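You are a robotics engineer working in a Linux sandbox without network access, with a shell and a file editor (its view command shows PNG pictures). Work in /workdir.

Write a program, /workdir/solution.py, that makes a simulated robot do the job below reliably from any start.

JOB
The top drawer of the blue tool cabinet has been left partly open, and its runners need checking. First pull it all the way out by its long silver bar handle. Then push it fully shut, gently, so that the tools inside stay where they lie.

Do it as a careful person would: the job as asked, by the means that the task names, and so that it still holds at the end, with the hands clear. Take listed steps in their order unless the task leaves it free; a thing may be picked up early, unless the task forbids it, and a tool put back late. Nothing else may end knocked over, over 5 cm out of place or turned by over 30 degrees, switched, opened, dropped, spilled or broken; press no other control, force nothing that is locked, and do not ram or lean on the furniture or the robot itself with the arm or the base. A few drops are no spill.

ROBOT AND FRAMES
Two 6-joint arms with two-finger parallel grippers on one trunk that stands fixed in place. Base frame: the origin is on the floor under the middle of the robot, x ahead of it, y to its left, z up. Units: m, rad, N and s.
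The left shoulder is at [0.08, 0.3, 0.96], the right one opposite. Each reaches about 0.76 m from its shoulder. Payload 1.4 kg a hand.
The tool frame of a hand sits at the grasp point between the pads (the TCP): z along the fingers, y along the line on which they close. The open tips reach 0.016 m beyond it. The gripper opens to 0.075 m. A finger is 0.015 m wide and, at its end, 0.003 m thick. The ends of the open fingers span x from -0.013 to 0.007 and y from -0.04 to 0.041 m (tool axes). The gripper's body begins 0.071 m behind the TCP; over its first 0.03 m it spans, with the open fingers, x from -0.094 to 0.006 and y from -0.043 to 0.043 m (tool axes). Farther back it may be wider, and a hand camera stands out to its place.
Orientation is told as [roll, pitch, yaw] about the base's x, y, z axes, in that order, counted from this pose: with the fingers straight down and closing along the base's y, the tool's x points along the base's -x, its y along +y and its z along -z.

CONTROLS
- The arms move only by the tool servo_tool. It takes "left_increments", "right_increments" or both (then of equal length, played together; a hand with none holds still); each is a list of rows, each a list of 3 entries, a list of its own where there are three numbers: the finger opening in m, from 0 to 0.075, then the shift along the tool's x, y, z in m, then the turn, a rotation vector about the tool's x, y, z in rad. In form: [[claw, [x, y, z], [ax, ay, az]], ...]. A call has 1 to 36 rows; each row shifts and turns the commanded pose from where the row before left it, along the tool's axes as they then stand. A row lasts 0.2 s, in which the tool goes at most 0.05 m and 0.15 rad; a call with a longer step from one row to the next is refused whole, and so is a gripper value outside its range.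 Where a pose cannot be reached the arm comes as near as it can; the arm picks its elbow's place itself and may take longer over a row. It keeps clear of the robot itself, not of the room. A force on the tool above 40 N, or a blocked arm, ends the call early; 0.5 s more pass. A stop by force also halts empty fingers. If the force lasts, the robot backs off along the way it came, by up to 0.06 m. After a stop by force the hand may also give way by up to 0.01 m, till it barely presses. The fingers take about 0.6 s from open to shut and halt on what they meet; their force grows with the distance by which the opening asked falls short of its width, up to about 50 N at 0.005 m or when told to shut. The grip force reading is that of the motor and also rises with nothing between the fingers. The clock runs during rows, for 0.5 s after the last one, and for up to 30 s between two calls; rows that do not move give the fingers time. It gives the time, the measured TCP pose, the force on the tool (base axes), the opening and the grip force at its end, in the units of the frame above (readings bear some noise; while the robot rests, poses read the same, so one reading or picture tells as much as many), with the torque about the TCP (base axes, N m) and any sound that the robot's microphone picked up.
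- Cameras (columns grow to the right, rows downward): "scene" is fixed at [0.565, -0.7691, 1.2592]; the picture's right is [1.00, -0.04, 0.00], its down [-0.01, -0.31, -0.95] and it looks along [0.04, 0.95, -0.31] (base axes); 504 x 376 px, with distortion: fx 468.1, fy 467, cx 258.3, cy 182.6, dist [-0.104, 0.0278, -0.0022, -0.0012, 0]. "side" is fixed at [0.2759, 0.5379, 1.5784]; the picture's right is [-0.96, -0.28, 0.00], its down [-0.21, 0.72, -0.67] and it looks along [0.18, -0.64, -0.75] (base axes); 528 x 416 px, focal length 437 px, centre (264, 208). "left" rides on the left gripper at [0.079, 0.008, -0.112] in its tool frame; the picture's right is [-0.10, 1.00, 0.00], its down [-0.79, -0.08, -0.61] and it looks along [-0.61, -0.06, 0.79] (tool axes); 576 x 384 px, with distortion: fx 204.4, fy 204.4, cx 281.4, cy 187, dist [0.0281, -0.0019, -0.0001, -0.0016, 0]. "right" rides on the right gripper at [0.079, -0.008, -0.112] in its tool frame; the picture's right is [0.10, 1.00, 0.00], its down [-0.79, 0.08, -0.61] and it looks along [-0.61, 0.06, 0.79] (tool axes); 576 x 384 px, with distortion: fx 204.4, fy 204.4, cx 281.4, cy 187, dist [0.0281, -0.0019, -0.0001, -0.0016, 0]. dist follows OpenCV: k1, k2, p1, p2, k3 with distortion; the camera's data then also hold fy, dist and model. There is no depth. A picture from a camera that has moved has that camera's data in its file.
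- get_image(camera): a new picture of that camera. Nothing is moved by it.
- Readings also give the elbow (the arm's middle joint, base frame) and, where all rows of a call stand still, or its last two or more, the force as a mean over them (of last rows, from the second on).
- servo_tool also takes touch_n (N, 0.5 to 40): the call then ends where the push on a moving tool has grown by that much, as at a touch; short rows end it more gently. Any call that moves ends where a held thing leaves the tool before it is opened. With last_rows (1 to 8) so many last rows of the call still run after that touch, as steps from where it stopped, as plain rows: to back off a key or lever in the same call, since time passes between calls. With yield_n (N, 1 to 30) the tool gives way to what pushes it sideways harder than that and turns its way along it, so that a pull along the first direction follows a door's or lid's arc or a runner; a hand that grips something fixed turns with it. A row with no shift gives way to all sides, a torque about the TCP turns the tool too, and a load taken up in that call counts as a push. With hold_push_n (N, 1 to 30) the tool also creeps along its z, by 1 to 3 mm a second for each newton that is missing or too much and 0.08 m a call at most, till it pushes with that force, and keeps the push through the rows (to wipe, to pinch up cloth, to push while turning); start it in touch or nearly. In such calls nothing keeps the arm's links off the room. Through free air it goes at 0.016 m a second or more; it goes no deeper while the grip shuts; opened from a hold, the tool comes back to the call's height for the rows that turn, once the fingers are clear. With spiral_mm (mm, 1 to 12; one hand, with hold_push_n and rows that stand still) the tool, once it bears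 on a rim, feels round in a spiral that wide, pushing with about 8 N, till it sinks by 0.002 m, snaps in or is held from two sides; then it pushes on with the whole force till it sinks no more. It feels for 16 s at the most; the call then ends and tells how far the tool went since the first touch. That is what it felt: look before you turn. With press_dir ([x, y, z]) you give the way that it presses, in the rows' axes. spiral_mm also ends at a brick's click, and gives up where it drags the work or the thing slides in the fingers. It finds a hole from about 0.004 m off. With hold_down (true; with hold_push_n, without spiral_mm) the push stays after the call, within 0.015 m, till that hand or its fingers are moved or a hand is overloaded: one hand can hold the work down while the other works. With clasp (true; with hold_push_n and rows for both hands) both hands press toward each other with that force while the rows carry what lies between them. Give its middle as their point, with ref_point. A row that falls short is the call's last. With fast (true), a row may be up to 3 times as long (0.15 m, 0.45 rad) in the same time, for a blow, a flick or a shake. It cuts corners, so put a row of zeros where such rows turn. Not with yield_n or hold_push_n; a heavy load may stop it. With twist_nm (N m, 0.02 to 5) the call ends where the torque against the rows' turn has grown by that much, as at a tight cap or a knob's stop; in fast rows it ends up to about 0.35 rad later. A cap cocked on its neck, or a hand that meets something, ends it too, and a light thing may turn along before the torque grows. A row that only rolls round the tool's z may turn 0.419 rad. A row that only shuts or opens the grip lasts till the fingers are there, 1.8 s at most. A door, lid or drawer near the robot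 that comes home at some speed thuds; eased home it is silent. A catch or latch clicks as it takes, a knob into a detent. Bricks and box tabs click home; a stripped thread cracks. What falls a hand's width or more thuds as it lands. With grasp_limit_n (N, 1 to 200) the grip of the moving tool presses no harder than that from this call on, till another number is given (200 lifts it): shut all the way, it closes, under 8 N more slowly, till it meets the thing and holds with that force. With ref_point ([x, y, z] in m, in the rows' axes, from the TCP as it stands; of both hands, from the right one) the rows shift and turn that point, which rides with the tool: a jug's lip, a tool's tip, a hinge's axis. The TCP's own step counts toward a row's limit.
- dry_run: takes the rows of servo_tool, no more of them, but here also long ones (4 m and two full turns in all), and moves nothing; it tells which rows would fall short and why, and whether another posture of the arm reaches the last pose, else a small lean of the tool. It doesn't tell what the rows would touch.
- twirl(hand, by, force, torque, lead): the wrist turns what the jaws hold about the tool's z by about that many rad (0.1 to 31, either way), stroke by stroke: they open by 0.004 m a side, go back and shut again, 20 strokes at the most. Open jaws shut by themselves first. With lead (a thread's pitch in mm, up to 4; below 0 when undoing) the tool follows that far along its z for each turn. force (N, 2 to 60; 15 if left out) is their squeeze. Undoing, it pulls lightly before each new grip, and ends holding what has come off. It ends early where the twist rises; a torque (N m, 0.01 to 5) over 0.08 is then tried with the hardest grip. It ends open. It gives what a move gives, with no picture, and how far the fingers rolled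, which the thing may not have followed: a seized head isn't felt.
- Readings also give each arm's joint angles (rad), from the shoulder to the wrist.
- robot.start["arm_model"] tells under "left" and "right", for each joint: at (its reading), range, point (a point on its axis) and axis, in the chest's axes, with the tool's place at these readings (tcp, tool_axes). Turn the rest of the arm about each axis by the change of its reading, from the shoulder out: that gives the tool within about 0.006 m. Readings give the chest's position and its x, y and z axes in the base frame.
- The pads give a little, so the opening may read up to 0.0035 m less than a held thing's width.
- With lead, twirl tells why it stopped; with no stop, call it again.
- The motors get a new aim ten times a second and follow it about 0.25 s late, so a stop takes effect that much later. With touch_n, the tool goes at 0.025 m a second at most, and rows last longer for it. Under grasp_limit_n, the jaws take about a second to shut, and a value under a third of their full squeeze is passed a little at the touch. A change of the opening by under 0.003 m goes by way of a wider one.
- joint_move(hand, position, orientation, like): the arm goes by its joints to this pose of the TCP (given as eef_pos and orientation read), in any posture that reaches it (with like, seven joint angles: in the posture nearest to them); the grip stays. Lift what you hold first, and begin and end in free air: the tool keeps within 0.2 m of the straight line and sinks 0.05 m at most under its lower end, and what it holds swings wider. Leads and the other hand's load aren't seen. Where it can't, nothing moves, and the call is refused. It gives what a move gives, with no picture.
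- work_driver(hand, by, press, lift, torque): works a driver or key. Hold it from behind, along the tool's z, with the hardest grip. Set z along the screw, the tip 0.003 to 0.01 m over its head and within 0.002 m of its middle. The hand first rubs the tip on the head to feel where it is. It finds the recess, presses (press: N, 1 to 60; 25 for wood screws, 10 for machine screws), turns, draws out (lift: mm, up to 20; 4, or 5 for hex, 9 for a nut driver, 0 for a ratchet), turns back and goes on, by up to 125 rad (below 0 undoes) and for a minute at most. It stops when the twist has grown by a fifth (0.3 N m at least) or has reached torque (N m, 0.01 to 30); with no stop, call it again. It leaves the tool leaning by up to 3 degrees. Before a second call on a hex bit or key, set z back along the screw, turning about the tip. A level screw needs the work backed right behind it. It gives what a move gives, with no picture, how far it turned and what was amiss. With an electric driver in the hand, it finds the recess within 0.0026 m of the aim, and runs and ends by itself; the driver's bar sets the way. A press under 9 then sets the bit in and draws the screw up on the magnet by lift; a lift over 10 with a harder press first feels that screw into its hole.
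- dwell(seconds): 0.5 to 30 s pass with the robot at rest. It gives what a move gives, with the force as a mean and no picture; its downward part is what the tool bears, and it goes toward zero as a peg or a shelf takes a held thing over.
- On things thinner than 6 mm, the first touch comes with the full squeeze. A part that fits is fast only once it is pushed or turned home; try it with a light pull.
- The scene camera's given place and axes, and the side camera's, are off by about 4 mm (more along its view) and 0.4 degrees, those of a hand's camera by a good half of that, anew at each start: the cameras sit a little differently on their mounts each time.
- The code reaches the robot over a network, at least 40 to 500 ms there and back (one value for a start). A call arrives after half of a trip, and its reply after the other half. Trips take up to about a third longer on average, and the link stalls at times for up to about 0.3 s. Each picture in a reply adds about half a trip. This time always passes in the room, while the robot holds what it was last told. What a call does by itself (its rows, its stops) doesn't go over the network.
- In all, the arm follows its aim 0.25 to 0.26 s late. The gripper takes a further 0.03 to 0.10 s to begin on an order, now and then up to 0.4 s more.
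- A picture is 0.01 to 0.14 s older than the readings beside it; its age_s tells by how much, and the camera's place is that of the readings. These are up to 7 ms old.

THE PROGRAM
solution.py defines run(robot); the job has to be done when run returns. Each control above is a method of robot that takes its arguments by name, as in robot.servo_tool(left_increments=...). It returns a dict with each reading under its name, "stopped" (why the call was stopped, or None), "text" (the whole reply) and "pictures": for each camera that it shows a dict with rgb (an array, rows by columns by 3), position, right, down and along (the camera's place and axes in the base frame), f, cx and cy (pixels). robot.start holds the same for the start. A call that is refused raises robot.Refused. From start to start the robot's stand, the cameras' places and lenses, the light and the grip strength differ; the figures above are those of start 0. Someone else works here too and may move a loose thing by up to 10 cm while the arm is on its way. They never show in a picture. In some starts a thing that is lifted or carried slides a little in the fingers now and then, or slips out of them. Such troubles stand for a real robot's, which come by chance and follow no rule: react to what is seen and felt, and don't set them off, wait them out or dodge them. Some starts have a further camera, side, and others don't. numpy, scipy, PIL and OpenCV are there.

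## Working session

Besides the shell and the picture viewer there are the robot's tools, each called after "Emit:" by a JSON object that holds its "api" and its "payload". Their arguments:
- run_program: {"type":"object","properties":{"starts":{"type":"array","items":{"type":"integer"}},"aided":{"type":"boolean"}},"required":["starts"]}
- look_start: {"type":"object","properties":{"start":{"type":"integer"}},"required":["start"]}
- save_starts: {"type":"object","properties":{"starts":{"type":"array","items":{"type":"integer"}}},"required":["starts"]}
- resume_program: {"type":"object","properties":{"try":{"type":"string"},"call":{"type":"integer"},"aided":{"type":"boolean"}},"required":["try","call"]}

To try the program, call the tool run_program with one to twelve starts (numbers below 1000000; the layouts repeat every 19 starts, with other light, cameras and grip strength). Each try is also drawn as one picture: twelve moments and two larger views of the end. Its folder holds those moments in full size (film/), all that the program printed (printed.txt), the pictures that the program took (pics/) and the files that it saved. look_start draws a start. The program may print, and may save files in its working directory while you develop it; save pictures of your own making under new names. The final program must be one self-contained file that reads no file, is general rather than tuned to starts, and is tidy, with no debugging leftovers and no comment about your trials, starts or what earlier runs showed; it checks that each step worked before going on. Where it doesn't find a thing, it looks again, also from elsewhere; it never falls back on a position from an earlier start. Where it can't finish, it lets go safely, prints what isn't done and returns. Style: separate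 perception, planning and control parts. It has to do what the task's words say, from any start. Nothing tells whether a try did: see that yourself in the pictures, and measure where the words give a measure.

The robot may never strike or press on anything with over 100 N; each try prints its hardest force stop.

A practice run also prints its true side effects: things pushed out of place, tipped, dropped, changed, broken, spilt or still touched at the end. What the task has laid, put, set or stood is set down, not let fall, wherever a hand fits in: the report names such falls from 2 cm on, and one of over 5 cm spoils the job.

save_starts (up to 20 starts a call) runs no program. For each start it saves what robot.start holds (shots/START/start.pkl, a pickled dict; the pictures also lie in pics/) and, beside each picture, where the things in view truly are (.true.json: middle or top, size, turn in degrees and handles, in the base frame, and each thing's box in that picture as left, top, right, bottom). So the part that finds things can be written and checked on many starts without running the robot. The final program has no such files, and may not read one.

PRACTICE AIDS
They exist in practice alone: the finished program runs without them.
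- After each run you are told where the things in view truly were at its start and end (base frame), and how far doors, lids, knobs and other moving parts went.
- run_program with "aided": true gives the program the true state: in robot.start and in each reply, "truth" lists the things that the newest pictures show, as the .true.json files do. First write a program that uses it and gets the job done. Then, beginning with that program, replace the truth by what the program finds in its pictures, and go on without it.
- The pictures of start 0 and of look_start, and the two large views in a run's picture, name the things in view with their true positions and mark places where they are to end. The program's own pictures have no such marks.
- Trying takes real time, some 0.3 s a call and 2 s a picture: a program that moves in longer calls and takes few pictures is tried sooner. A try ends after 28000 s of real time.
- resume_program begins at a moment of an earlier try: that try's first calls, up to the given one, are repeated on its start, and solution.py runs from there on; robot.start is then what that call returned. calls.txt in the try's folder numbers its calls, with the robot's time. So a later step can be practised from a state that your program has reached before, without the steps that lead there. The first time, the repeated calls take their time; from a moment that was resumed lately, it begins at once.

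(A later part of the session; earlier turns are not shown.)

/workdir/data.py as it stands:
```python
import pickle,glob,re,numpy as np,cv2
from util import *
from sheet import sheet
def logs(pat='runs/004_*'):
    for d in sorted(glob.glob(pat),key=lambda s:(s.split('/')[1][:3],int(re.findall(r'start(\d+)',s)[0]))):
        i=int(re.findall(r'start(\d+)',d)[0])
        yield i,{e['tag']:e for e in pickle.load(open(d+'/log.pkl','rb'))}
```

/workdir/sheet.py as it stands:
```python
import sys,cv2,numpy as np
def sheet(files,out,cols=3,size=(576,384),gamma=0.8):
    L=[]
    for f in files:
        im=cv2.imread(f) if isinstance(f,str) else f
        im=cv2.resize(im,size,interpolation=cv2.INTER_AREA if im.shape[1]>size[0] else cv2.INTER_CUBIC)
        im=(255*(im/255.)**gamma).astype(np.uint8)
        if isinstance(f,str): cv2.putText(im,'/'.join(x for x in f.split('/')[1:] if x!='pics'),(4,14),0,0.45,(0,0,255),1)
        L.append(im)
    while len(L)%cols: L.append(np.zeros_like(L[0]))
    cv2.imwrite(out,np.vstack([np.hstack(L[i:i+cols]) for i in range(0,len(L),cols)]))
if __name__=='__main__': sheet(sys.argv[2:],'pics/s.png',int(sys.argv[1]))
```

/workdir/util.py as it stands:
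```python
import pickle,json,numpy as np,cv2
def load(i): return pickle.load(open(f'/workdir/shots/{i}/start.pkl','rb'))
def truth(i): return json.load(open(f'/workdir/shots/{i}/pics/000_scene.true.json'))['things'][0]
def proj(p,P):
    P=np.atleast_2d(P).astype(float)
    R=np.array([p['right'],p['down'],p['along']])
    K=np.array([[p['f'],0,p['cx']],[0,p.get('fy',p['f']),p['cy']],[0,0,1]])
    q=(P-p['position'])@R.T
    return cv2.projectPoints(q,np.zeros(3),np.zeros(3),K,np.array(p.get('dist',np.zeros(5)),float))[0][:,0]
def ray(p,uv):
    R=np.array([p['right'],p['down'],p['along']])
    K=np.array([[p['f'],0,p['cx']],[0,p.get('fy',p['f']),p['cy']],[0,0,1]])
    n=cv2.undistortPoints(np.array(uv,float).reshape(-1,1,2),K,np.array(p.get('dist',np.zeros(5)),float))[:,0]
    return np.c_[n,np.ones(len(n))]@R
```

View /workdir/pics/s.png

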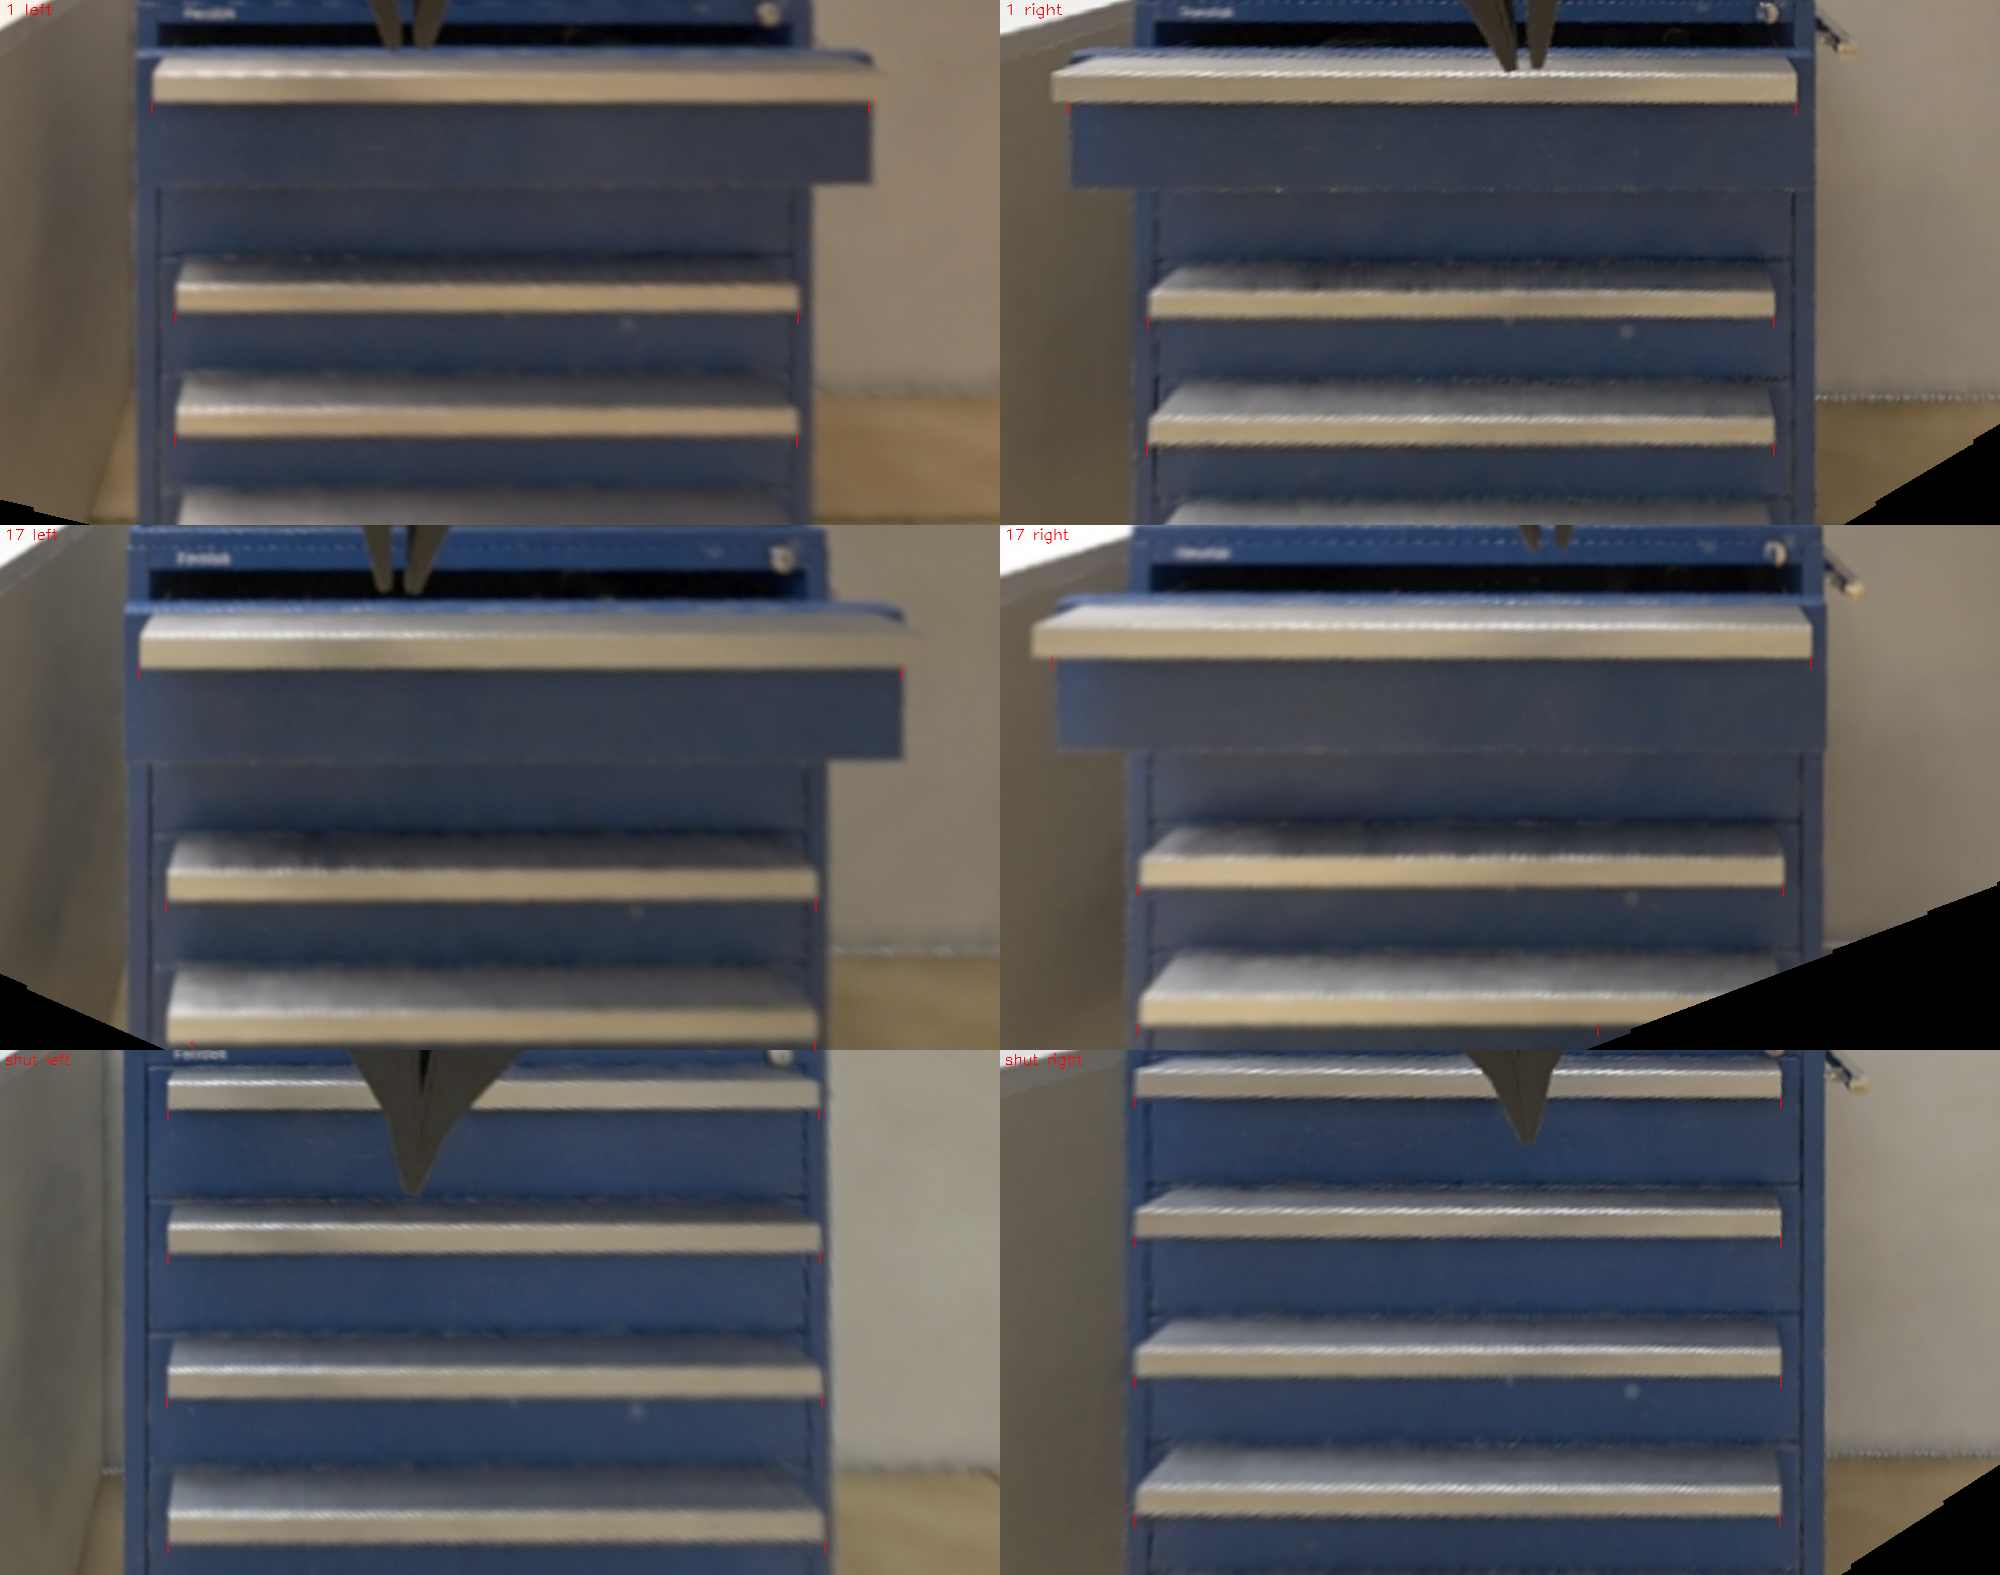

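```bash
cd /workdir && cat > main.py <<'E'
"""Pull the tool cabinet's top drawer right out by its bar handle, then ease it shut.

Perception finds the handle in the hands' cameras, planning picks a grip that the arm can
carry through the whole stroke, and control closes in by sight and feels for both end stops.
"""
import warnings
from dataclasses import dataclass

import cv2
import numpy as np
from scipy.ndimage import gaussian_filter1d
from scipy.optimize import least_squares
from scipy.spatial.transform import Rotation

UP = np.array([0.0, 0.0, 1.0])
SIDE = {"left": 1, "right": -1}

# The handle is an angle section: a level plate with a lip hanging from its front edge (m).
LIP_HEIGHT = 0.023
PLATE_DEPTH = 0.035


class Trouble(Exception):
    """A step did not work; the message tells what was seen or felt."""


def turn(rotvec):
    return Rotation.from_rotvec(rotvec).as_matrix()


# ------------------------------------------------------------------------------ perception

GRAIN = 0.001  # spacing of the slopes at which a squared-up picture is sampled


@dataclass
class Drawer:
    """The top drawer in the base frame."""
    handle: np.ndarray  # middle of the handle's lip
    inward: np.ndarray  # unit vector along the runners, toward shut
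    length: float       # of the handle
    opening: float      # how far it stands out from the other drawers


@dataclass
class Strip:
    """A handle in a squared-up picture: the upward slopes of the rays to its lip's edges."""
    top: float
    bottom: float


def stretches(flags):
    """The first and past-the-last index of each stretch where flags is true."""
    return np.flatnonzero(np.diff(np.r_[0, flags.astype(int), 0])).reshape(-1, 2)


def median(values, axis=None):
    """The median of what lies inside the picture; NaN where nothing does."""
    with warnings.catch_warnings():
        warnings.simplefilter("ignore", RuntimeWarning)
        return np.nanmedian(values, axis=axis)


class FrontView:
    """A picture of the cabinet, squared up to its front by the cabinet's own straight edges.

    A hand is truly turned some degrees from where it is read. `square` takes the base axes,
    as that hand reads them, to the cabinet's (inward, left, up). A ray is then told by its
    slopes: `across` is left over inward, `up` is up over inward.
    """

    def __init__(self, picture, guess, spread):
        self.position = np.array(picture["position"], float)
        self.axes = np.array([picture["right"], picture["down"], picture["along"]], float).T
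        self.lens = np.array([[picture["f"], 0, picture["cx"]],
                              [0, picture.get("fy", picture["f"]), picture["cy"]], [0, 0, 1]])
        dist = np.array(picture.get("dist", np.zeros(5)), float)
        rgb = cv2.undistort(picture["rgb"], self.lens, dist).astype(np.float32)
        self.inside = cv2.undistort(np.ones(rgb.shape[:2], np.float32), self.lens, dist) > 0.99

        # Red parts bright metal from dark paint; blue is 0 on plain things and 1 on the paint.
        self.red = rgb[..., 0]
        smooth = cv2.GaussianBlur(rgb, (0, 0), 0.6) + 8
        hue = np.log(smooth[..., 2] / smooth[..., 0])
        plain, paint = np.percentile(hue[self.inside], [40, 95])
        self.blue = (hue - plain) / max(paint - plain, 0.2)
        self.square = self._fit_square(guess, spread)

    def _edge_planes(self):
        """Normals of the planes through the camera and each edge on the paint, and lengths."""
        detector = cv2.createLineSegmentDetector()
        layers = (255 * (self.red / 255) ** 0.6, np.clip(60 + 110 * self.blue, 0, 255))
        found = [detector.detect(layer.astype(np.uint8))[0] for layer in layers]
        ends = np.concatenate([np.empty((0, 2, 2))]
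                              + [lines.reshape(-1, 2, 2) for lines in found if lines is not None])
        length = np.linalg.norm(ends[:, 0] - ends[:, 1], axis=1)

        paint = cv2.GaussianBlur(self.blue, (0, 0), 1.5) > 0.5
        near = cv2.dilate(paint.astype(np.uint8), np.ones((9, 9), np.uint8))
        near &= cv2.erode(self.inside.astype(np.uint8), np.ones((7, 7), np.uint8))
        share = np.linspace(0.1, 0.9, 9)[None, :, None]
        spots = ends[:, :1] * (1 - share) + ends[:, 1:] * share
        spots = np.clip(spots, 0, np.array(near.shape[::-1]) - 1).astype(int)
        keep = (length > 15) & (near[spots[..., 1], spots[..., 0]].mean(axis=1) > 0.7)
        if keep.sum() < 4:
            raise Trouble("no blue cabinet is in view")

        pixels = np.dstack([ends[keep], np.ones((keep.sum(), 2))])
        rays = pixels @ (self.axes @ np.linalg.inv(self.lens)).T
        normals = np.cross(rays[:, 0], rays[:, 1])
        return normals / np.linalg.norm(normals, axis=1, keepdims=True), length[keep]

    def _fit_square(self, guess, spread):
        """The rotation near guess under which most edges run level or plumb."""
        normals, length = self._edge_planes()
        normals = normals @ guess.T

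        def misfit(rotvec):
            return np.abs(turn(rotvec)[..., 1:, :] @ normals.T).min(axis=-2)

        tilts, yaws = np.linspace(-2, 2, 13) * spread, np.linspace(-4, 4, 25) * spread
        grid = np.stack(np.meshgrid(tilts, tilts, yaws), -1).reshape(-1, 3)
        rough = grid[(np.exp(-0.5 * (misfit(grid) / 0.03) ** 2) @ length).argmax()]
        weight = np.minimum(length, 120) / 0.3
        fit = least_squares(lambda x: np.r_[weight * misfit(x), x / spread], rough,
                            loss="cauchy", f_scale=1.5)
        return turn(fit.x) @ guess

    def sample(self, layer, across, up):
        """The layer on a grid of slopes (rows: up, columns: across); NaN outside the picture."""
        a, b = np.meshgrid(across, up)
        pixel = np.dstack([np.ones_like(a), a, b]) @ (self.square @ self.axes @ self.lens.T)
        spot = (pixel[..., :2] / np.maximum(pixel[..., 2:], 1e-3)).astype(np.float32)
        layer = np.where(self.inside, layer, np.nan).astype(np.float32)
        return cv2.remap(layer, spot[..., 0], spot[..., 1], cv2.INTER_LINEAR,
                         borderValue=float("nan"))

    def paint_span(self):
        """The across slopes that bound the middle part of the cabinet's front."""
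        across = np.arange(-2, 2, 0.004)
        count = (self.sample(self.blue, across, np.arange(0, -1.5, -0.01)) > 0.45).sum(axis=0)
        if not count.any():
            raise Trouble("no blue cabinet is in view")
        first, last = max(stretches(count > 0.3 * count.max()), key=np.ptp)
        return across[first] + (across[last - 1] - across[first]) * np.array([0.1, 0.9])

    def strips(self, span):
        """The bright level strips with paint under them that cross the span, from the top."""
        up, across = np.arange(0.7, -1.5, -GRAIN), np.linspace(*span, 80)
        red = gaussian_filter1d(median(self.sample(self.red, across, up), axis=1), 2)
        blue = median(self.sample(self.blue, across, up), axis=1)
        change = np.gradient(red)
        found = []
        for first, last in stretches(red > 1.5 * median(red[blue > 0.6]) + 15):
            if last - first < 25 or first < 10 or last > len(up) - 30:
                continue
            if not np.isfinite(change[first - 10:last + 10]).all():
                continue
            if not blue[first:last].min() < 0.35 < blue[last + 15:last + 30].min():
                continue
            upper = first - 10 + change[first - 10:first + 15].argmax()
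            lower = last - 15 + change[last - 15:last + 10].argmin()
            # From above the plate shows as well; the glint on the bend parts it from the lip.
            lip_share = LIP_HEIGHT / (LIP_HEIGHT + PLATE_DEPTH * max(0.0, -up[upper]))
            reach = max(1, int((lower - upper) * (1 - 0.8 * lip_share)))
            found.append(Strip(up[upper + red[upper:upper + reach].argmax()], up[lower]))
        return found

    def ends(self, strip, span):
        """The across slopes of a strip's right and left end."""
        across = np.arange(span[0] - 0.7, span[1] + 0.7, GRAIN)
        on_lip = strip.bottom + np.linspace(0.012, 0.022, 4)
        under_lip = strip.bottom - np.linspace(0.02, 0.04, 4)
        lip = self.sample(self.red, across, on_lip).mean(axis=0)
        shade = self.sample(self.red, across, under_lip).mean(axis=0)
        paint = self.sample(self.blue, across, under_lip).mean(axis=0)
        middle = (across > span[0]) & (across < span[1])
        metal = lip > (median(lip[middle]) + median(shade[middle])) / 2
        parts = [(first, last) for first, last
                 in stretches(metal & (paint > 0.4 * median(paint[middle])))
                 if last - first > 60 and middle[first:last].any()]
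        if not parts:
            raise Trouble("a handle's ends do not show")
        first, last = parts[0][0], parts[-1][1]
        if not np.isfinite((lip + paint)[max(first - 10, 0):last + 10]).all():
            raise Trouble("a handle runs out of the picture")
        return across[[first, last - 1]]


def locate_drawer(pictures):
    """Find the top drawer in two pictures taken side by side, from above and in front.

    All handles are equally long, so each camera knows its place in handle lengths from a
    shut drawer's handle; the step between the cameras gives that length and the heading.
    """
    cameras, places, ranges, slopes = [], [], [], []
    for picture in pictures:
        view = FrontView(picture, np.eye(3), 0.1)
        span = view.paint_span()
        strips = view.strips(span)
        if len(strips) < 2:
            raise Trouble("fewer than two handles show on the cabinet")
        top, lower = (view.ends(strip, span) for strip in strips[:2])
        cameras.append(view.position)
        places.append(-complex(1, lower.mean()) / np.ptp(lower))
        ranges.append(1 / np.ptp(top))
        slopes.append(strips[0].bottom)

    cameras, places, ranges = np.array(cameras), np.array(places), np.array(ranges)
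    ground = cameras[:, 0] + 1j * cameras[:, 1]
    frame = (ground[0] - ground[1]) / (places[0] - places[1])
    length, heading = abs(frame), np.angle(frame)
    openings = length * (-places.real - ranges)
    heights = cameras[:, 2] + length * ranges * slopes + LIP_HEIGHT / 2
    if not (0.3 < length < 1.0 and abs(heading) < 0.5 and openings.min() > -0.02
            and np.ptp(openings) < 0.025 and np.ptp(heights) < 0.07):
        raise Trouble("the two cameras disagree about the top drawer")

    inward = np.array([np.cos(heading), np.sin(heading), 0.0])
    shut = (ground - frame * places).mean()
    handle = np.array([shut.real, shut.imag, heights.mean()]) - openings.mean() * inward
    return Drawer(handle, inward, length, openings.mean())


def measure_lip(view, hand, tcp):
    """How far the lip's middle lies ahead of and above the TCP of a hand that faces it."""
    strips = view.strips(sorted([0.0, 0.5 * SIDE[hand]]))
    if strips:
        top, bottom = strips[0].top, strips[0].bottom
        distance = LIP_HEIGHT / (top - bottom)
        camera = view.square @ (view.position - tcp)
        gap, rise = camera[0] + distance, camera[2] + distance * (top + bottom) / 2
        if -0.03 < gap < 0.35 and abs(rise) < 0.07:
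            return gap, rise
    raise Trouble("the handle does not show ahead of the fingers")


# -------------------------------------------------------------------------------- planning

FINGERS_DOWN = np.diag([-1.0, 1.0, -1.0])
USUAL_TRAVEL = 0.38  # of such runners; it guides the choice of grip, the stop itself is felt


def raised_pose(hand, x, y, z, tilt):
    """A hand held high, tipped forward by tilt (degrees) and turned a little to the middle."""
    tipped = Rotation.from_euler("xyz", [0, -tilt, -10 * SIDE[hand]], degrees=True)
    return np.array([x, y, z]), tipped.as_matrix() @ FINGERS_DOWN


def viewpoints(middle):
    """Pairs of hand poses from which to look for the cabinet, the likeliest first."""
    for x, shift, tilt in ((0.40, 0.0, 36), (0.35, -0.08, 40), (0.35, 0.08, 40),
                           (0.38, -0.2, 36), (0.38, 0.2, 36), (0.33, 0.0, 46)):
        yield {hand: raised_pose(hand, x, middle + shift + 0.15 * side, 1.07, tilt)
               for hand, side in SIDE.items()}


def parking_pose(hand):
    """Above and beside the drawer's path."""
    return raised_pose(hand, 0.33, 0.45 * SIDE[hand], 1.10, 50)


def choose_hand(drawer):
    return "left" if drawer.handle[1] > 0 else "right"


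def grips(drawer, hand):
    """TCP poses on the lip, the best first: fingers nearly level, closing up and down.

    The camera lies toward the robot's middle. The arm makes so long a level stroke only
    near that middle, and only with the fingers dipping a little.
    """
    left = np.cross(UP, drawer.inward)
    room = drawer.length / 2 - 0.1
    for dip in np.radians([8, 11, 14]):
        along = np.cos(dip) * drawer.inward - np.sin(dip) * UP
        sideways = -SIDE[hand] * left
        rotation = np.c_[sideways, np.cross(along, sideways), along]
        for aside in (0.04, 0.07, 0.10, 0.01, 0.13):
            offset = np.clip(aside * SIDE[hand] - drawer.handle[1], -room, room)
            yield drawer.handle + offset * left, rotation


def choose_grip(drawer, hand, gap, openings, in_reach):
    """The grip from which the hand, now gap away, takes the drawer to all these openings."""
    shifts = [drawer.opening - opening for opening in openings]
    for slack in (0.035, 0.025, 0.015, 0.005, -0.02):
        stations = [-gap, 0.0] + [shift + np.copysign(slack, shift) for shift in shifts]
        for point, rotation in grips(drawer, hand):
            if in_reach([(point + station * drawer.inward, rotation) for station in stations]):
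                return point, rotation
    raise Trouble("no grip on the handle keeps the stroke in reach")


# --------------------------------------------------------------------------------- control

ROW_TIME = 0.2
MOST_ROWS = 36
OPEN, NARROW, SHUT = 0.075, 0.004, 0.0  # finger openings (m)
TRANSIT, APPROACH, GLIDE, CREEP = 0.15, 0.05, 0.02, 0.005  # speeds (m/s)

FIRST_GAP, LAST_GAP = 0.15, 0.04  # from the TCP to the lip at the first and last look (m)
GRIP_DEPTH = 0.005                # of the TCP behind the lip (m)
HELD_WIDTH = (0.015, 0.04)        # finger openings that mean the handle is held (m)
TOUCH, FIRM = 12.0, 22.0          # rise in force that ends a glide; force at a stop (N)
CREEP_ZONE = 0.02                 # last part of the way home, made in small steps (m)
FLUSH = 0.01                      # a drawer seen to stand out less than this is shut (m)
ATTEMPTS = 3


def row_count(start, goal, step):
    angle = Rotation.from_matrix(start[1].T @ goal[1]).magnitude()
    return int(np.ceil(max(1, np.linalg.norm(goal[0] - start[0]) / step - 1e-6, angle / 0.12)))


def straight_rows(start, goal, claw, count):
    """Servo rows that go evenly from one pose to another."""
    shift = start[1].T @ (goal[0] - start[0]) / count
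    spin = Rotation.from_matrix(start[1].T @ goal[1]).as_rotvec() / count
    return [[claw, (turn(-i * spin) @ shift).tolist(), spin.tolist()] for i in range(count)]


class Body:
    """The robot with its newest readings."""

    def __init__(self, robot):
        self.robot = robot
        self.reading = robot.start

    def pose(self, hand):
        turned = Rotation.from_euler("xyz", self.reading[f"{hand}_orientation"]).as_matrix()
        return np.array(self.reading[f"{hand}_eef_pos"], float), turned @ FINGERS_DOWN

    def picture(self, hand):
        return self.robot.get_image(camera=hand)["pictures"][hand]

    def servo(self, goals, claw, speed, **limits):
        """Take each hand straight to its goal pose; tells why it was stopped, if it was."""
        count = max(row_count(self.pose(hand), goal, speed * ROW_TIME)
                    for hand, goal in goals.items())
        rows = {f"{hand}_increments": straight_rows(self.pose(hand), goal, claw, count)
                for hand, goal in goals.items()}
        for first in range(0, count, MOST_ROWS):
            part = {name: each[first:first + MOST_ROWS] for name, each in rows.items()}
            self.reading = self.robot.servo_tool(**part, **limits)
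            if self.reading["stopped"]:
                break
        return self.reading["stopped"]

    def move(self, goals, claw, speed):
        """A move through free air, where nothing should stop it."""
        if self.servo(goals, claw, speed):
            raise Trouble(f"a free move was stopped: {self.reading['stopped']}")

    def set_fingers(self, hand, claw):
        still = [claw, [0.0] * 3, [0.0] * 3]
        self.reading = self.robot.servo_tool(**{f"{hand}_increments": [still] * 5})

    def in_reach(self, hand, poses):
        rows = []
        for start, goal in zip([self.pose(hand)] + poses, poses):
            rows += straight_rows(start, goal, OPEN, row_count(start, goal, 0.06))
        reply = self.robot.dry_run(**{f"{hand}_increments": rows[:MOST_ROWS]})
        return "every row is in reach" in reply["text"]

    def survey(self, middle=0.0):
        """Raise both hands and find the top drawer, from another place if need be."""
        for goals in viewpoints(middle):
            self.move(goals, NARROW, TRANSIT)
            try:
                return locate_drawer([self.picture(hand) for hand in SIDE])
            except Trouble as trouble:
                reason = trouble
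        raise Trouble(f"the top drawer was not found ({reason})")


class Grasp:
    """One hand at the handle. It keeps `drawer` up to date with what it sees and feels."""

    def __init__(self, body, drawer):
        self.body, self.drawer = body, drawer
        self.hand = choose_hand(drawer)
        self.square = turn(-np.arctan2(drawer.inward[1], drawer.inward[0]) * UP)
        self.around = False   # the fingers are above and below the handle
        self.taken_at = None  # where the TCP was when they shut on it
        self.sighted = False

    @property
    def tcp(self):
        return self.body.pose(self.hand)[0]

    def go_to_drawer(self):
        """Park the other hand, then face the handle from a safe distance."""
        idle = next(hand for hand in SIDE if hand != self.hand)
        self.body.move({idle: parking_pose(idle)}, NARROW, TRANSIT)
        point, rotation = next(grips(self.drawer, self.hand))
        self.body.move({self.hand: (point - FIRST_GAP * self.drawer.inward, rotation)},
                       OPEN, TRANSIT)

    def _shift(self, by, claw, speed, **limits):
        position, rotation = self.body.pose(self.hand)
        return self.body.servo({self.hand: (position + by, rotation)}, claw, speed, **limits)

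    def _look(self, spread):
        """The lip's gap and rise from the TCP, seen from a little elsewhere if need be."""
        drawer = self.drawer
        for lift in (None, 0.0, -0.015, 0.03):
            if lift is not None:
                self._shift(lift * UP * (not self.around) - 0.015 * drawer.inward, OPEN, APPROACH)
            try:
                view = FrontView(self.body.picture(self.hand), self.square, spread)
                gap, rise = measure_lip(view, self.hand, self.tcp)
            except Trouble as trouble:
                reason = trouble
                continue
            self.square = view.square
            deeper = (self.tcp - drawer.handle) @ drawer.inward + gap
            drawer.handle = drawer.handle + deeper * drawer.inward
            drawer.handle[2] = self.tcp[2] + rise
            if self.sighted:
                drawer.opening -= deeper
            self.sighted = True
            return gap, rise
        raise reason

    def take(self, openings):
        """Grip the handle so that the drawer can be brought to each of these openings."""
        drawer, body, hand = self.drawer, self.body, self.hand
        gap, rise = self._look(0.1)
        gap = np.clip(gap, LAST_GAP, FIRST_GAP)
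        point, rotation = choose_grip(drawer, hand, gap, openings,
                                      lambda poses: body.in_reach(hand, poses))
        left = np.cross(UP, drawer.inward)
        place = (point - drawer.handle) @ left

        def stand_off(distance):
            goal = drawer.handle + place * left - distance * drawer.inward
            body.move({hand: (goal, rotation)}, OPEN, APPROACH)
            return self._look(0.02)

        for _ in range(8):
            gap, rise = stand_off(max(LAST_GAP, gap - 0.06))
            if gap < LAST_GAP + 0.01 and abs(rise) < 0.006:
                break
        else:
            raise Trouble("the fingers would not line up with the handle")

        self.around = True
        for _ in range(3):
            gap, rise = stand_off(-GRIP_DEPTH)
            if abs(gap + GRIP_DEPTH) < 0.005 and abs(rise) < 0.008:
                break
        body.set_fingers(hand, SHUT)
        self._check_hold()
        self.taken_at = self.tcp

    def _check_hold(self):
        width = self.body.reading[f"{self.hand}_grip_width"]
        if not HELD_WIDTH[0] < width < HELD_WIDTH[1]:
            raise Trouble(f"the fingers are {width:.3f} m apart, so not on the handle")

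    def _drive(self, distance, speed, **limits):
        """Move the held drawer inward by distance; tells whether a force stopped it."""
        drawer, before = self.drawer, self.tcp
        stopped = self._shift(distance * drawer.inward, SHUT, speed, **limits)
        moved = self.tcp - before
        drawer.handle = drawer.handle + moved
        drawer.opening -= moved @ drawer.inward
        self._check_hold()
        track = self.tcp - self.taken_at
        if np.linalg.norm(track) > 0.05:  # the runners lead the arm, and so show their way
            drawer.inward = track / np.copysign(np.linalg.norm(track), track @ drawer.inward)
        return bool(stopped)

    def _feel(self, step):
        """Press on in small steps: True at an end stop, False once the drawer slides on."""
        begin, firm = self.drawer.opening, 0
        for _ in range(20):
            before = self.drawer.opening
            if self._drive(step, max(CREEP, abs(step) / 0.4)):
                return True
            if step > 0 and "click" in self.body.reading["text"]:
                self._drive(step, CREEP)
                return True
            force = self.body.reading[f"{self.hand}_contact_force"]
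            resists = -np.sign(step) * (force @ self.drawer.inward) > FIRM
            stands = abs(self.drawer.opening - before) < abs(step) / 2
            firm = firm + 1 if resists and stands else 0
            if firm == 2:
                return True
            if abs(self.drawer.opening - begin) > 0.008:
                return False
        raise Trouble("the hand gets no farther, yet feels no stop")

    def _glide(self, opening):
        """Slide the drawer evenly toward that opening until it is there or resists."""
        while abs(self.drawer.opening - opening) > 0.005:
            before = self.drawer.opening
            leg = np.clip(before - opening, -0.06, 0.06)
            if self._drive(leg, GLIDE, touch_n=TOUCH) or abs(self.drawer.opening - before) < abs(leg) / 2:
                return

    def pull_out(self):
        for _ in range(30):
            if self._feel(-0.003):
                return
            self._glide(2 * USUAL_TRAVEL)
        raise Trouble("no outer stop was felt")

    def push_shut(self):
        for _ in range(30):
            far = self.drawer.opening > CREEP_ZONE + 0.015
            if self._feel(0.003 if far else 0.0012):
                return
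            if far:
                self._glide(CREEP_ZONE)
        raise Trouble("no inner stop was felt")

    def let_go(self, clearance):
        """Open the fingers and draw them straight back off the handle."""
        if self.around:
            self.body.set_fingers(self.hand, OPEN)
            self._shift(-clearance * self.drawer.inward, OPEN, APPROACH)
            self.around, self.taken_at = False, None

    def work(self, action, openings):
        """Carry out the action on the held handle, with a fresh grip whenever it fails."""
        for _ in range(ATTEMPTS):
            try:
                if self.taken_at is None:
                    self.take(openings)
                return action()
            except Trouble as trouble:
                reason = trouble
                print(f"Letting go: {trouble}.")
                self.let_go(LAST_GAP + GRIP_DEPTH)
            openings = openings[:1]
        raise reason


def run(robot):
    body, grasp = Body(robot), None
    undone = "the drawer has not been pulled right out and shut"
    try:
        grasp = Grasp(body, body.survey())
        grasp.go_to_drawer()
        grasp.work(grasp.pull_out, [USUAL_TRAVEL, 0.0])
        print(f"The drawer is out at its stop, about {grasp.drawer.opening:.2f} m.")
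        undone = "the drawer is not known to be fully shut"
        for attempt in range(ATTEMPTS):
            grasp.work(grasp.push_shut, [0.0])
            grasp.let_go(FIRST_GAP)
            drawer = body.survey(grasp.drawer.handle[1])
            if drawer.opening < FLUSH:
                print("The drawer is shut, flush with the others, and the hands are clear.")
                return
            if attempt < ATTEMPTS - 1:
                grasp = Grasp(body, drawer)
                grasp.go_to_drawer()
        raise Trouble(f"it still stands out by {drawer.opening:.3f} m")
    except (Trouble, robot.Refused) as trouble:
        if grasp:
            grasp.let_go(LAST_GAP + GRIP_DEPTH)
        print(f"Not done: {undone}: {trouble}.")
E
cat > t5.py <<'E'
from data import *
from main import *
import lib0
np.set_printoptions(precision=3,suppress=True,linewidth=200)
for i,l in logs():
    H=np.array(truth(i)['handles'][0]);o=f'{i:2d}'
    for tag in ('survey0','survey1'):
        try:
            d=locate_drawer([l[tag]['pics'][c] for c in SIDE]);o+=f' | {d.handle-H} yaw {np.degrees(d.inward[1]):4.1f} L {d.length:.3f} o {d.opening:.3f}'
        except Trouble as t: o+=f' | {t}'
    g=np.eye(3);s=0.1;o+=' |'
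    for tag in ('l15h','l15','l09','l045','l045h'):
        v=FrontView(l[tag]['pics']['left'],g,s);g=v.square;s=0.02
        p=np.array(l[tag]['r']['left_eef_pos']);gap,rise=measure_lip(v,'left',p)
        o+=f' ({1e3*(p[0]+gap-H[0]):3.0f},{1e3*(p[2]+rise-H[2]):3.0f})'
    print(o)
for e in pickle.load(open('runs/003_start0/log.pkl','rb')):
    try:
        if e['tag'].startswith('surv'): print(e['tag'],locate_drawer([e['pics'][c] for c in SIDE]))
        else:
            p=np.array(e['r']['left_eef_pos']);v=FrontView(e['pics']['left'],np.eye(3),0.1);print(e['tag'],p,np.degrees(Rotation.from_matrix(v.square).as_rotvec()),np.array(measure_lip(v,'left',p)))
    except Trouble as t: print(e['tag'],t)
E
time python3 t5.py
```

```text
 1 | [ 0.011 -0.005 -0.   ] yaw -1.8 L 0.583 o 0.068 | [ 0.015 -0.006 -0.002] yaw -1.8 L 0.586 o 0.069 | (  2, -4) (  3, -4) (  6, -5) (  8, -4) (  4, -3)
 3 | [-0.005 -0.     0.006] yaw -1.7 L 0.564 o 0.065 | [ 0.007 -0.002  0.001] yaw -0.8 L 0.578 o 0.067 | ( -9, 17) ( -7, 16) ( -7, 16) ( -7, 17) ( -6, 18)
 4 | [ 0.01  -0.004 -0.   ] yaw -0.9 L 0.580 o 0.069 | [ 0.011 -0.006 -0.001] yaw -1.0 L 0.581 o 0.069 | ( -3,  2) (  5,  0) (  8,  0) (  6,  1) (  5,  2)
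 5 | [ 0.012  0.007 -0.003] yaw  0.5 L 0.574 o 0.063 | [ 0.021  0.003 -0.006] yaw  0.0 L 0.585 o 0.067 | ( 10, -7) ( 17, -7) ( 15, -8) ( 16, -8) ( 15, -7)
 6 | [ 0.03   0.008 -0.012] yaw  1.0 L 0.602 o 0.068 | [ 0.034  0.007 -0.014] yaw  0.1 L 0.610 o 0.070 | ( -5, -5) (  3, -7) (  4, -6) (  2, -6) (  2, -5)
 7 | [0.006 0.004 0.004] yaw -0.0 L 0.575 o 0.069 | [0.009 0.004 0.002] yaw  0.5 L 0.579 o 0.069 | (-13, 17) (-10, 17) ( -9, 17) ( -9, 17) ( -9, 19)
 8 | [ 0.018 -0.001 -0.006] yaw  0.1 L 0.586 o 0.066 | [ 0.023 -0.004 -0.01 ] yaw -0.3 L 0.593 o 0.066 | (  2,  2) (  4,  2) (  5,  2) (  4,  2) (  4,  3)
12 | [ 0.015  0.004 -0.006] yaw  0.4 L 0.585 o 0.066 | [ 0.017  0.008 -0.009] yaw  0.9 L 0.591 o 0.067 | ( -7, 12) ( -6, 12) ( -6, 12) ( -4, 13) ( -5, 14)
13 | [ 0.006  0.004 -0.001] yaw  0.8 L 0.577 o 0.067 | [ 0.007  0.001 -0.002] yaw  0.6 L 0.579 o 0.067 | ( -6, 23) ( -1, 23) ( -7, 24) ( -7, 24) ( -6, 26)
15 | [ 0.027  0.001 -0.01 ] yaw -0.7 L 0.602 o 0.070 | [ 0.034  0.004 -0.014] yaw -0.6 L 0.611 o 0.072 | ( 12,-23) ( 12,-25) ( 19,-25) ( 19,-25) ( 18,-24)
17 | [ 0.026  0.01  -0.01 ] yaw  1.9 L 0.601 o 0.068 | [ 0.026  0.011 -0.011] yaw  1.6 L 0.603 o 0.069 | ( -9,  4) ( -6,  3) ( -2,  4) ( -3,  5) ( -4,  6)
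18 | [ 0.031  0.001 -0.011] yaw  1.4 L 0.601 o 0.069 | [ 0.027  0.002 -0.012] yaw  1.2 L 0.598 o 0.069 | ( -5, 11) (  0, 10) ( -0, 11) ( -2, 11) ( -2, 12)
survey25 Drawer(handle=array([ 0.655, -0.09 ,  0.91 ]), inward=array([1.   , 0.027, 0.   ]), length=np.float64(0.5751099923725408), opening=np.float64(0.06310001571431662))
survey33 Drawer(handle=array([ 0.657, -0.092,  0.909]), inward=array([1.   , 0.025, 0.   ]), length=np.float64(0.5767037210650122), opening=np.float64(0.06371447350174754))
survey42 a handle runs out of the picture
pre [0.606 0.018 0.932] [4.26  2.689 0.342] [ 0.033 -0.   ]
in [0.65  0.019 0.932] [4.158 2.55  0.269] [-0.011  0.001]
shut [0.651 0.019 0.935] [3.891 2.653 0.228] [-0.013 -0.002]
out [0.443 0.015 0.934] [4.966 1.88  0.492] [-0.013 -0.002]
home [0.73  0.019 0.937] [3.769 3.15  0.53 ] [-0.013 -0.002]
back [0.583 0.019 0.928] [4.415 2.568 0.459] [0.138 0.006]
survey33 Drawer(handle=array([ 0.717, -0.088,  0.916]), inward=array([0.999, 0.032, 0.   ]), length=np.float64(0.5726513705524034), opening=np.float64(-0.00033116089676783793))
real	0m16.833s
user	0m15.932s
sys	0m2.201s
```

```bash
cd /workdir && cat > devwrap.py <<'E'


_run = run
class _Proxy:
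    def __init__(s, robot):
        s._r = robot; s.start = robot.start; s.Refused = robot.Refused; s.f = open('out.txt', 'w'); s.h='right'
    def __getattr__(s, name):
        def call(**k):
            import inspect
            who = '/'.join(f.function for f in inspect.stack(0)[1:7][::-1] if f.function not in ('call','servo','_shift','work','run','_run','<lambda>','move','<listcomp>'))[-40:]
            r = getattr(s._r, name)(**k)
            ex = [l[:110] for l in r['text'].split('\n') if not l.startswith(('t:','left_','right_','chest','left joints allow','right joints allow','stops so'))]
            if name == 'servo_tool':
                h = 'right' if 'right_increments' in k else 'left'
                rows = k[h+'_increments']
                t = [x['now'] for x in r.get('truth', []) if x['name'].startswith('top tool')]
                print(f"{r['t']:6.1f} {who} {h[0]} n={len(rows)} d={np.linalg.norm(np.sum([x[1] for x in rows],0)):.4f}", r[h+'_eef_pos'], 'F', r[h+'_contact_force'], 'w', r[h+'_grip_width'], 'q', np.round(np.array(r[h+'_joint angles'])[[3,4,6]],2), t, ex, file=s.f, flush=True)
            elif name == 'dry_run':
                print('   dry', [l[:200] for l in ex], file=s.f, flush=True)
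            return r
        return call
def run(robot):
    global measure_lip, locate_drawer, choose_grip
    p = _Proxy(robot)
    def wrap(f):
        def g(*a):
            try: r = f(*a)
            except Trouble as t:
                print('   ', f.__name__, 'TROUBLE', t, file=p.f, flush=True); raise
            with np.printoptions(precision=4, suppress=True):
                print('   ', f.__name__, str(np.round(r, 4) if f.__name__ == 'measure_lip' else r).replace('\n', ''), file=p.f, flush=True)
            return r
        return g
    measure_lip, locate_drawer, choose_grip = wrap(measure_lip), wrap(locate_drawer), wrap(choose_grip)
    _run(p)
E
cat main.py devwrap.py > solution.py; for i in 0 1 2 3; do python3 -c "
from util import *;print($i,truth($i)['handles'])"; done
```

```text
0 [[0.646, -0.1, 0.912]]
1 [[0.696, -0.05, 0.912]]
2 [[0.646, -0.05, 0.912]]
3 [[0.646, -0.1, 0.912]]
```

Emit:
{"api": "run_program", "payload": {"starts": [1,3], "aided": true}}

```text
start 1: the program ran to its end; ended at 119 s after 77 calls; force stops 0; side effects: none; picture: runs/006_start1/film.png
truly, at the start (base frame, m): top tool cabinet drawer middle [0.852, -0.05, 0.852], slid to 0.08 (shut 0.0, open 0.375)
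truly, at the end (base frame, m): top tool cabinet drawer middle [0.932, -0.05, 0.852], slid to 0.0001 (shut 0.0, open 0.375)
truly, parts that move: top tool cabinet drawer slides from 0 (shut) to 375 (open) mm: 80 at the start, -0 to 375 on the way, 0.1 at the end; kitchen scale tare button slides from 0 (shut) to 2 (open) mm: -0 at the start, -0 to -0 on the way, -0 at the end; second tool cabinet drawer slides from 0 (shut) to 375 (open) mm: 0 at the start, 0 to 0 on the way, 0 at the end; third tool cabinet drawer slides from 0 (shut) to 375 (open) mm: 0 at the start, 0 to 0 on the way, 0 at the end
The drawer is out at its stop, about 0.37 m.
The drawer is shut, flush with the others, and the hands are clear.

start 3: the program ran to its end; ended at 113 s after 81 calls; force stops 0; side effects: none; picture: runs/006_start3/film.png
truly, at the start (base frame, m): top tool cabinet drawer middle [0.802, -0.1, 0.852], slid to 0.08 (shut 0.0, open 0.375)
truly, at the end (base frame, m): top tool cabinet drawer middle [0.882, -0.1, 0.852], slid to 0.0001 (shut 0.0, open 0.375)
truly, parts that move: top tool cabinet drawer slides from 0 (shut) to 375 (open) mm: 80 at the start, -0 to 375 on the way, 0.1 at the end; kitchen scale tare button slides from 0 (shut) to 2 (open) mm: -0 at the start, -0 to -0 on the way, -0 at the end; second tool cabinet drawer slides from 0 (shut) to 375 (open) mm: 0 at the start, 0 to 0 on the way, 0 at the end; third tool cabinet drawer slides from 0 (shut) to 375 (open) mm: 0 at the start, 0 to 0 on the way, 0 at the end
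The drawer is out at its stop, about 0.36 m.
The drawer is shut, flush with the others, and the hands are clear.
```

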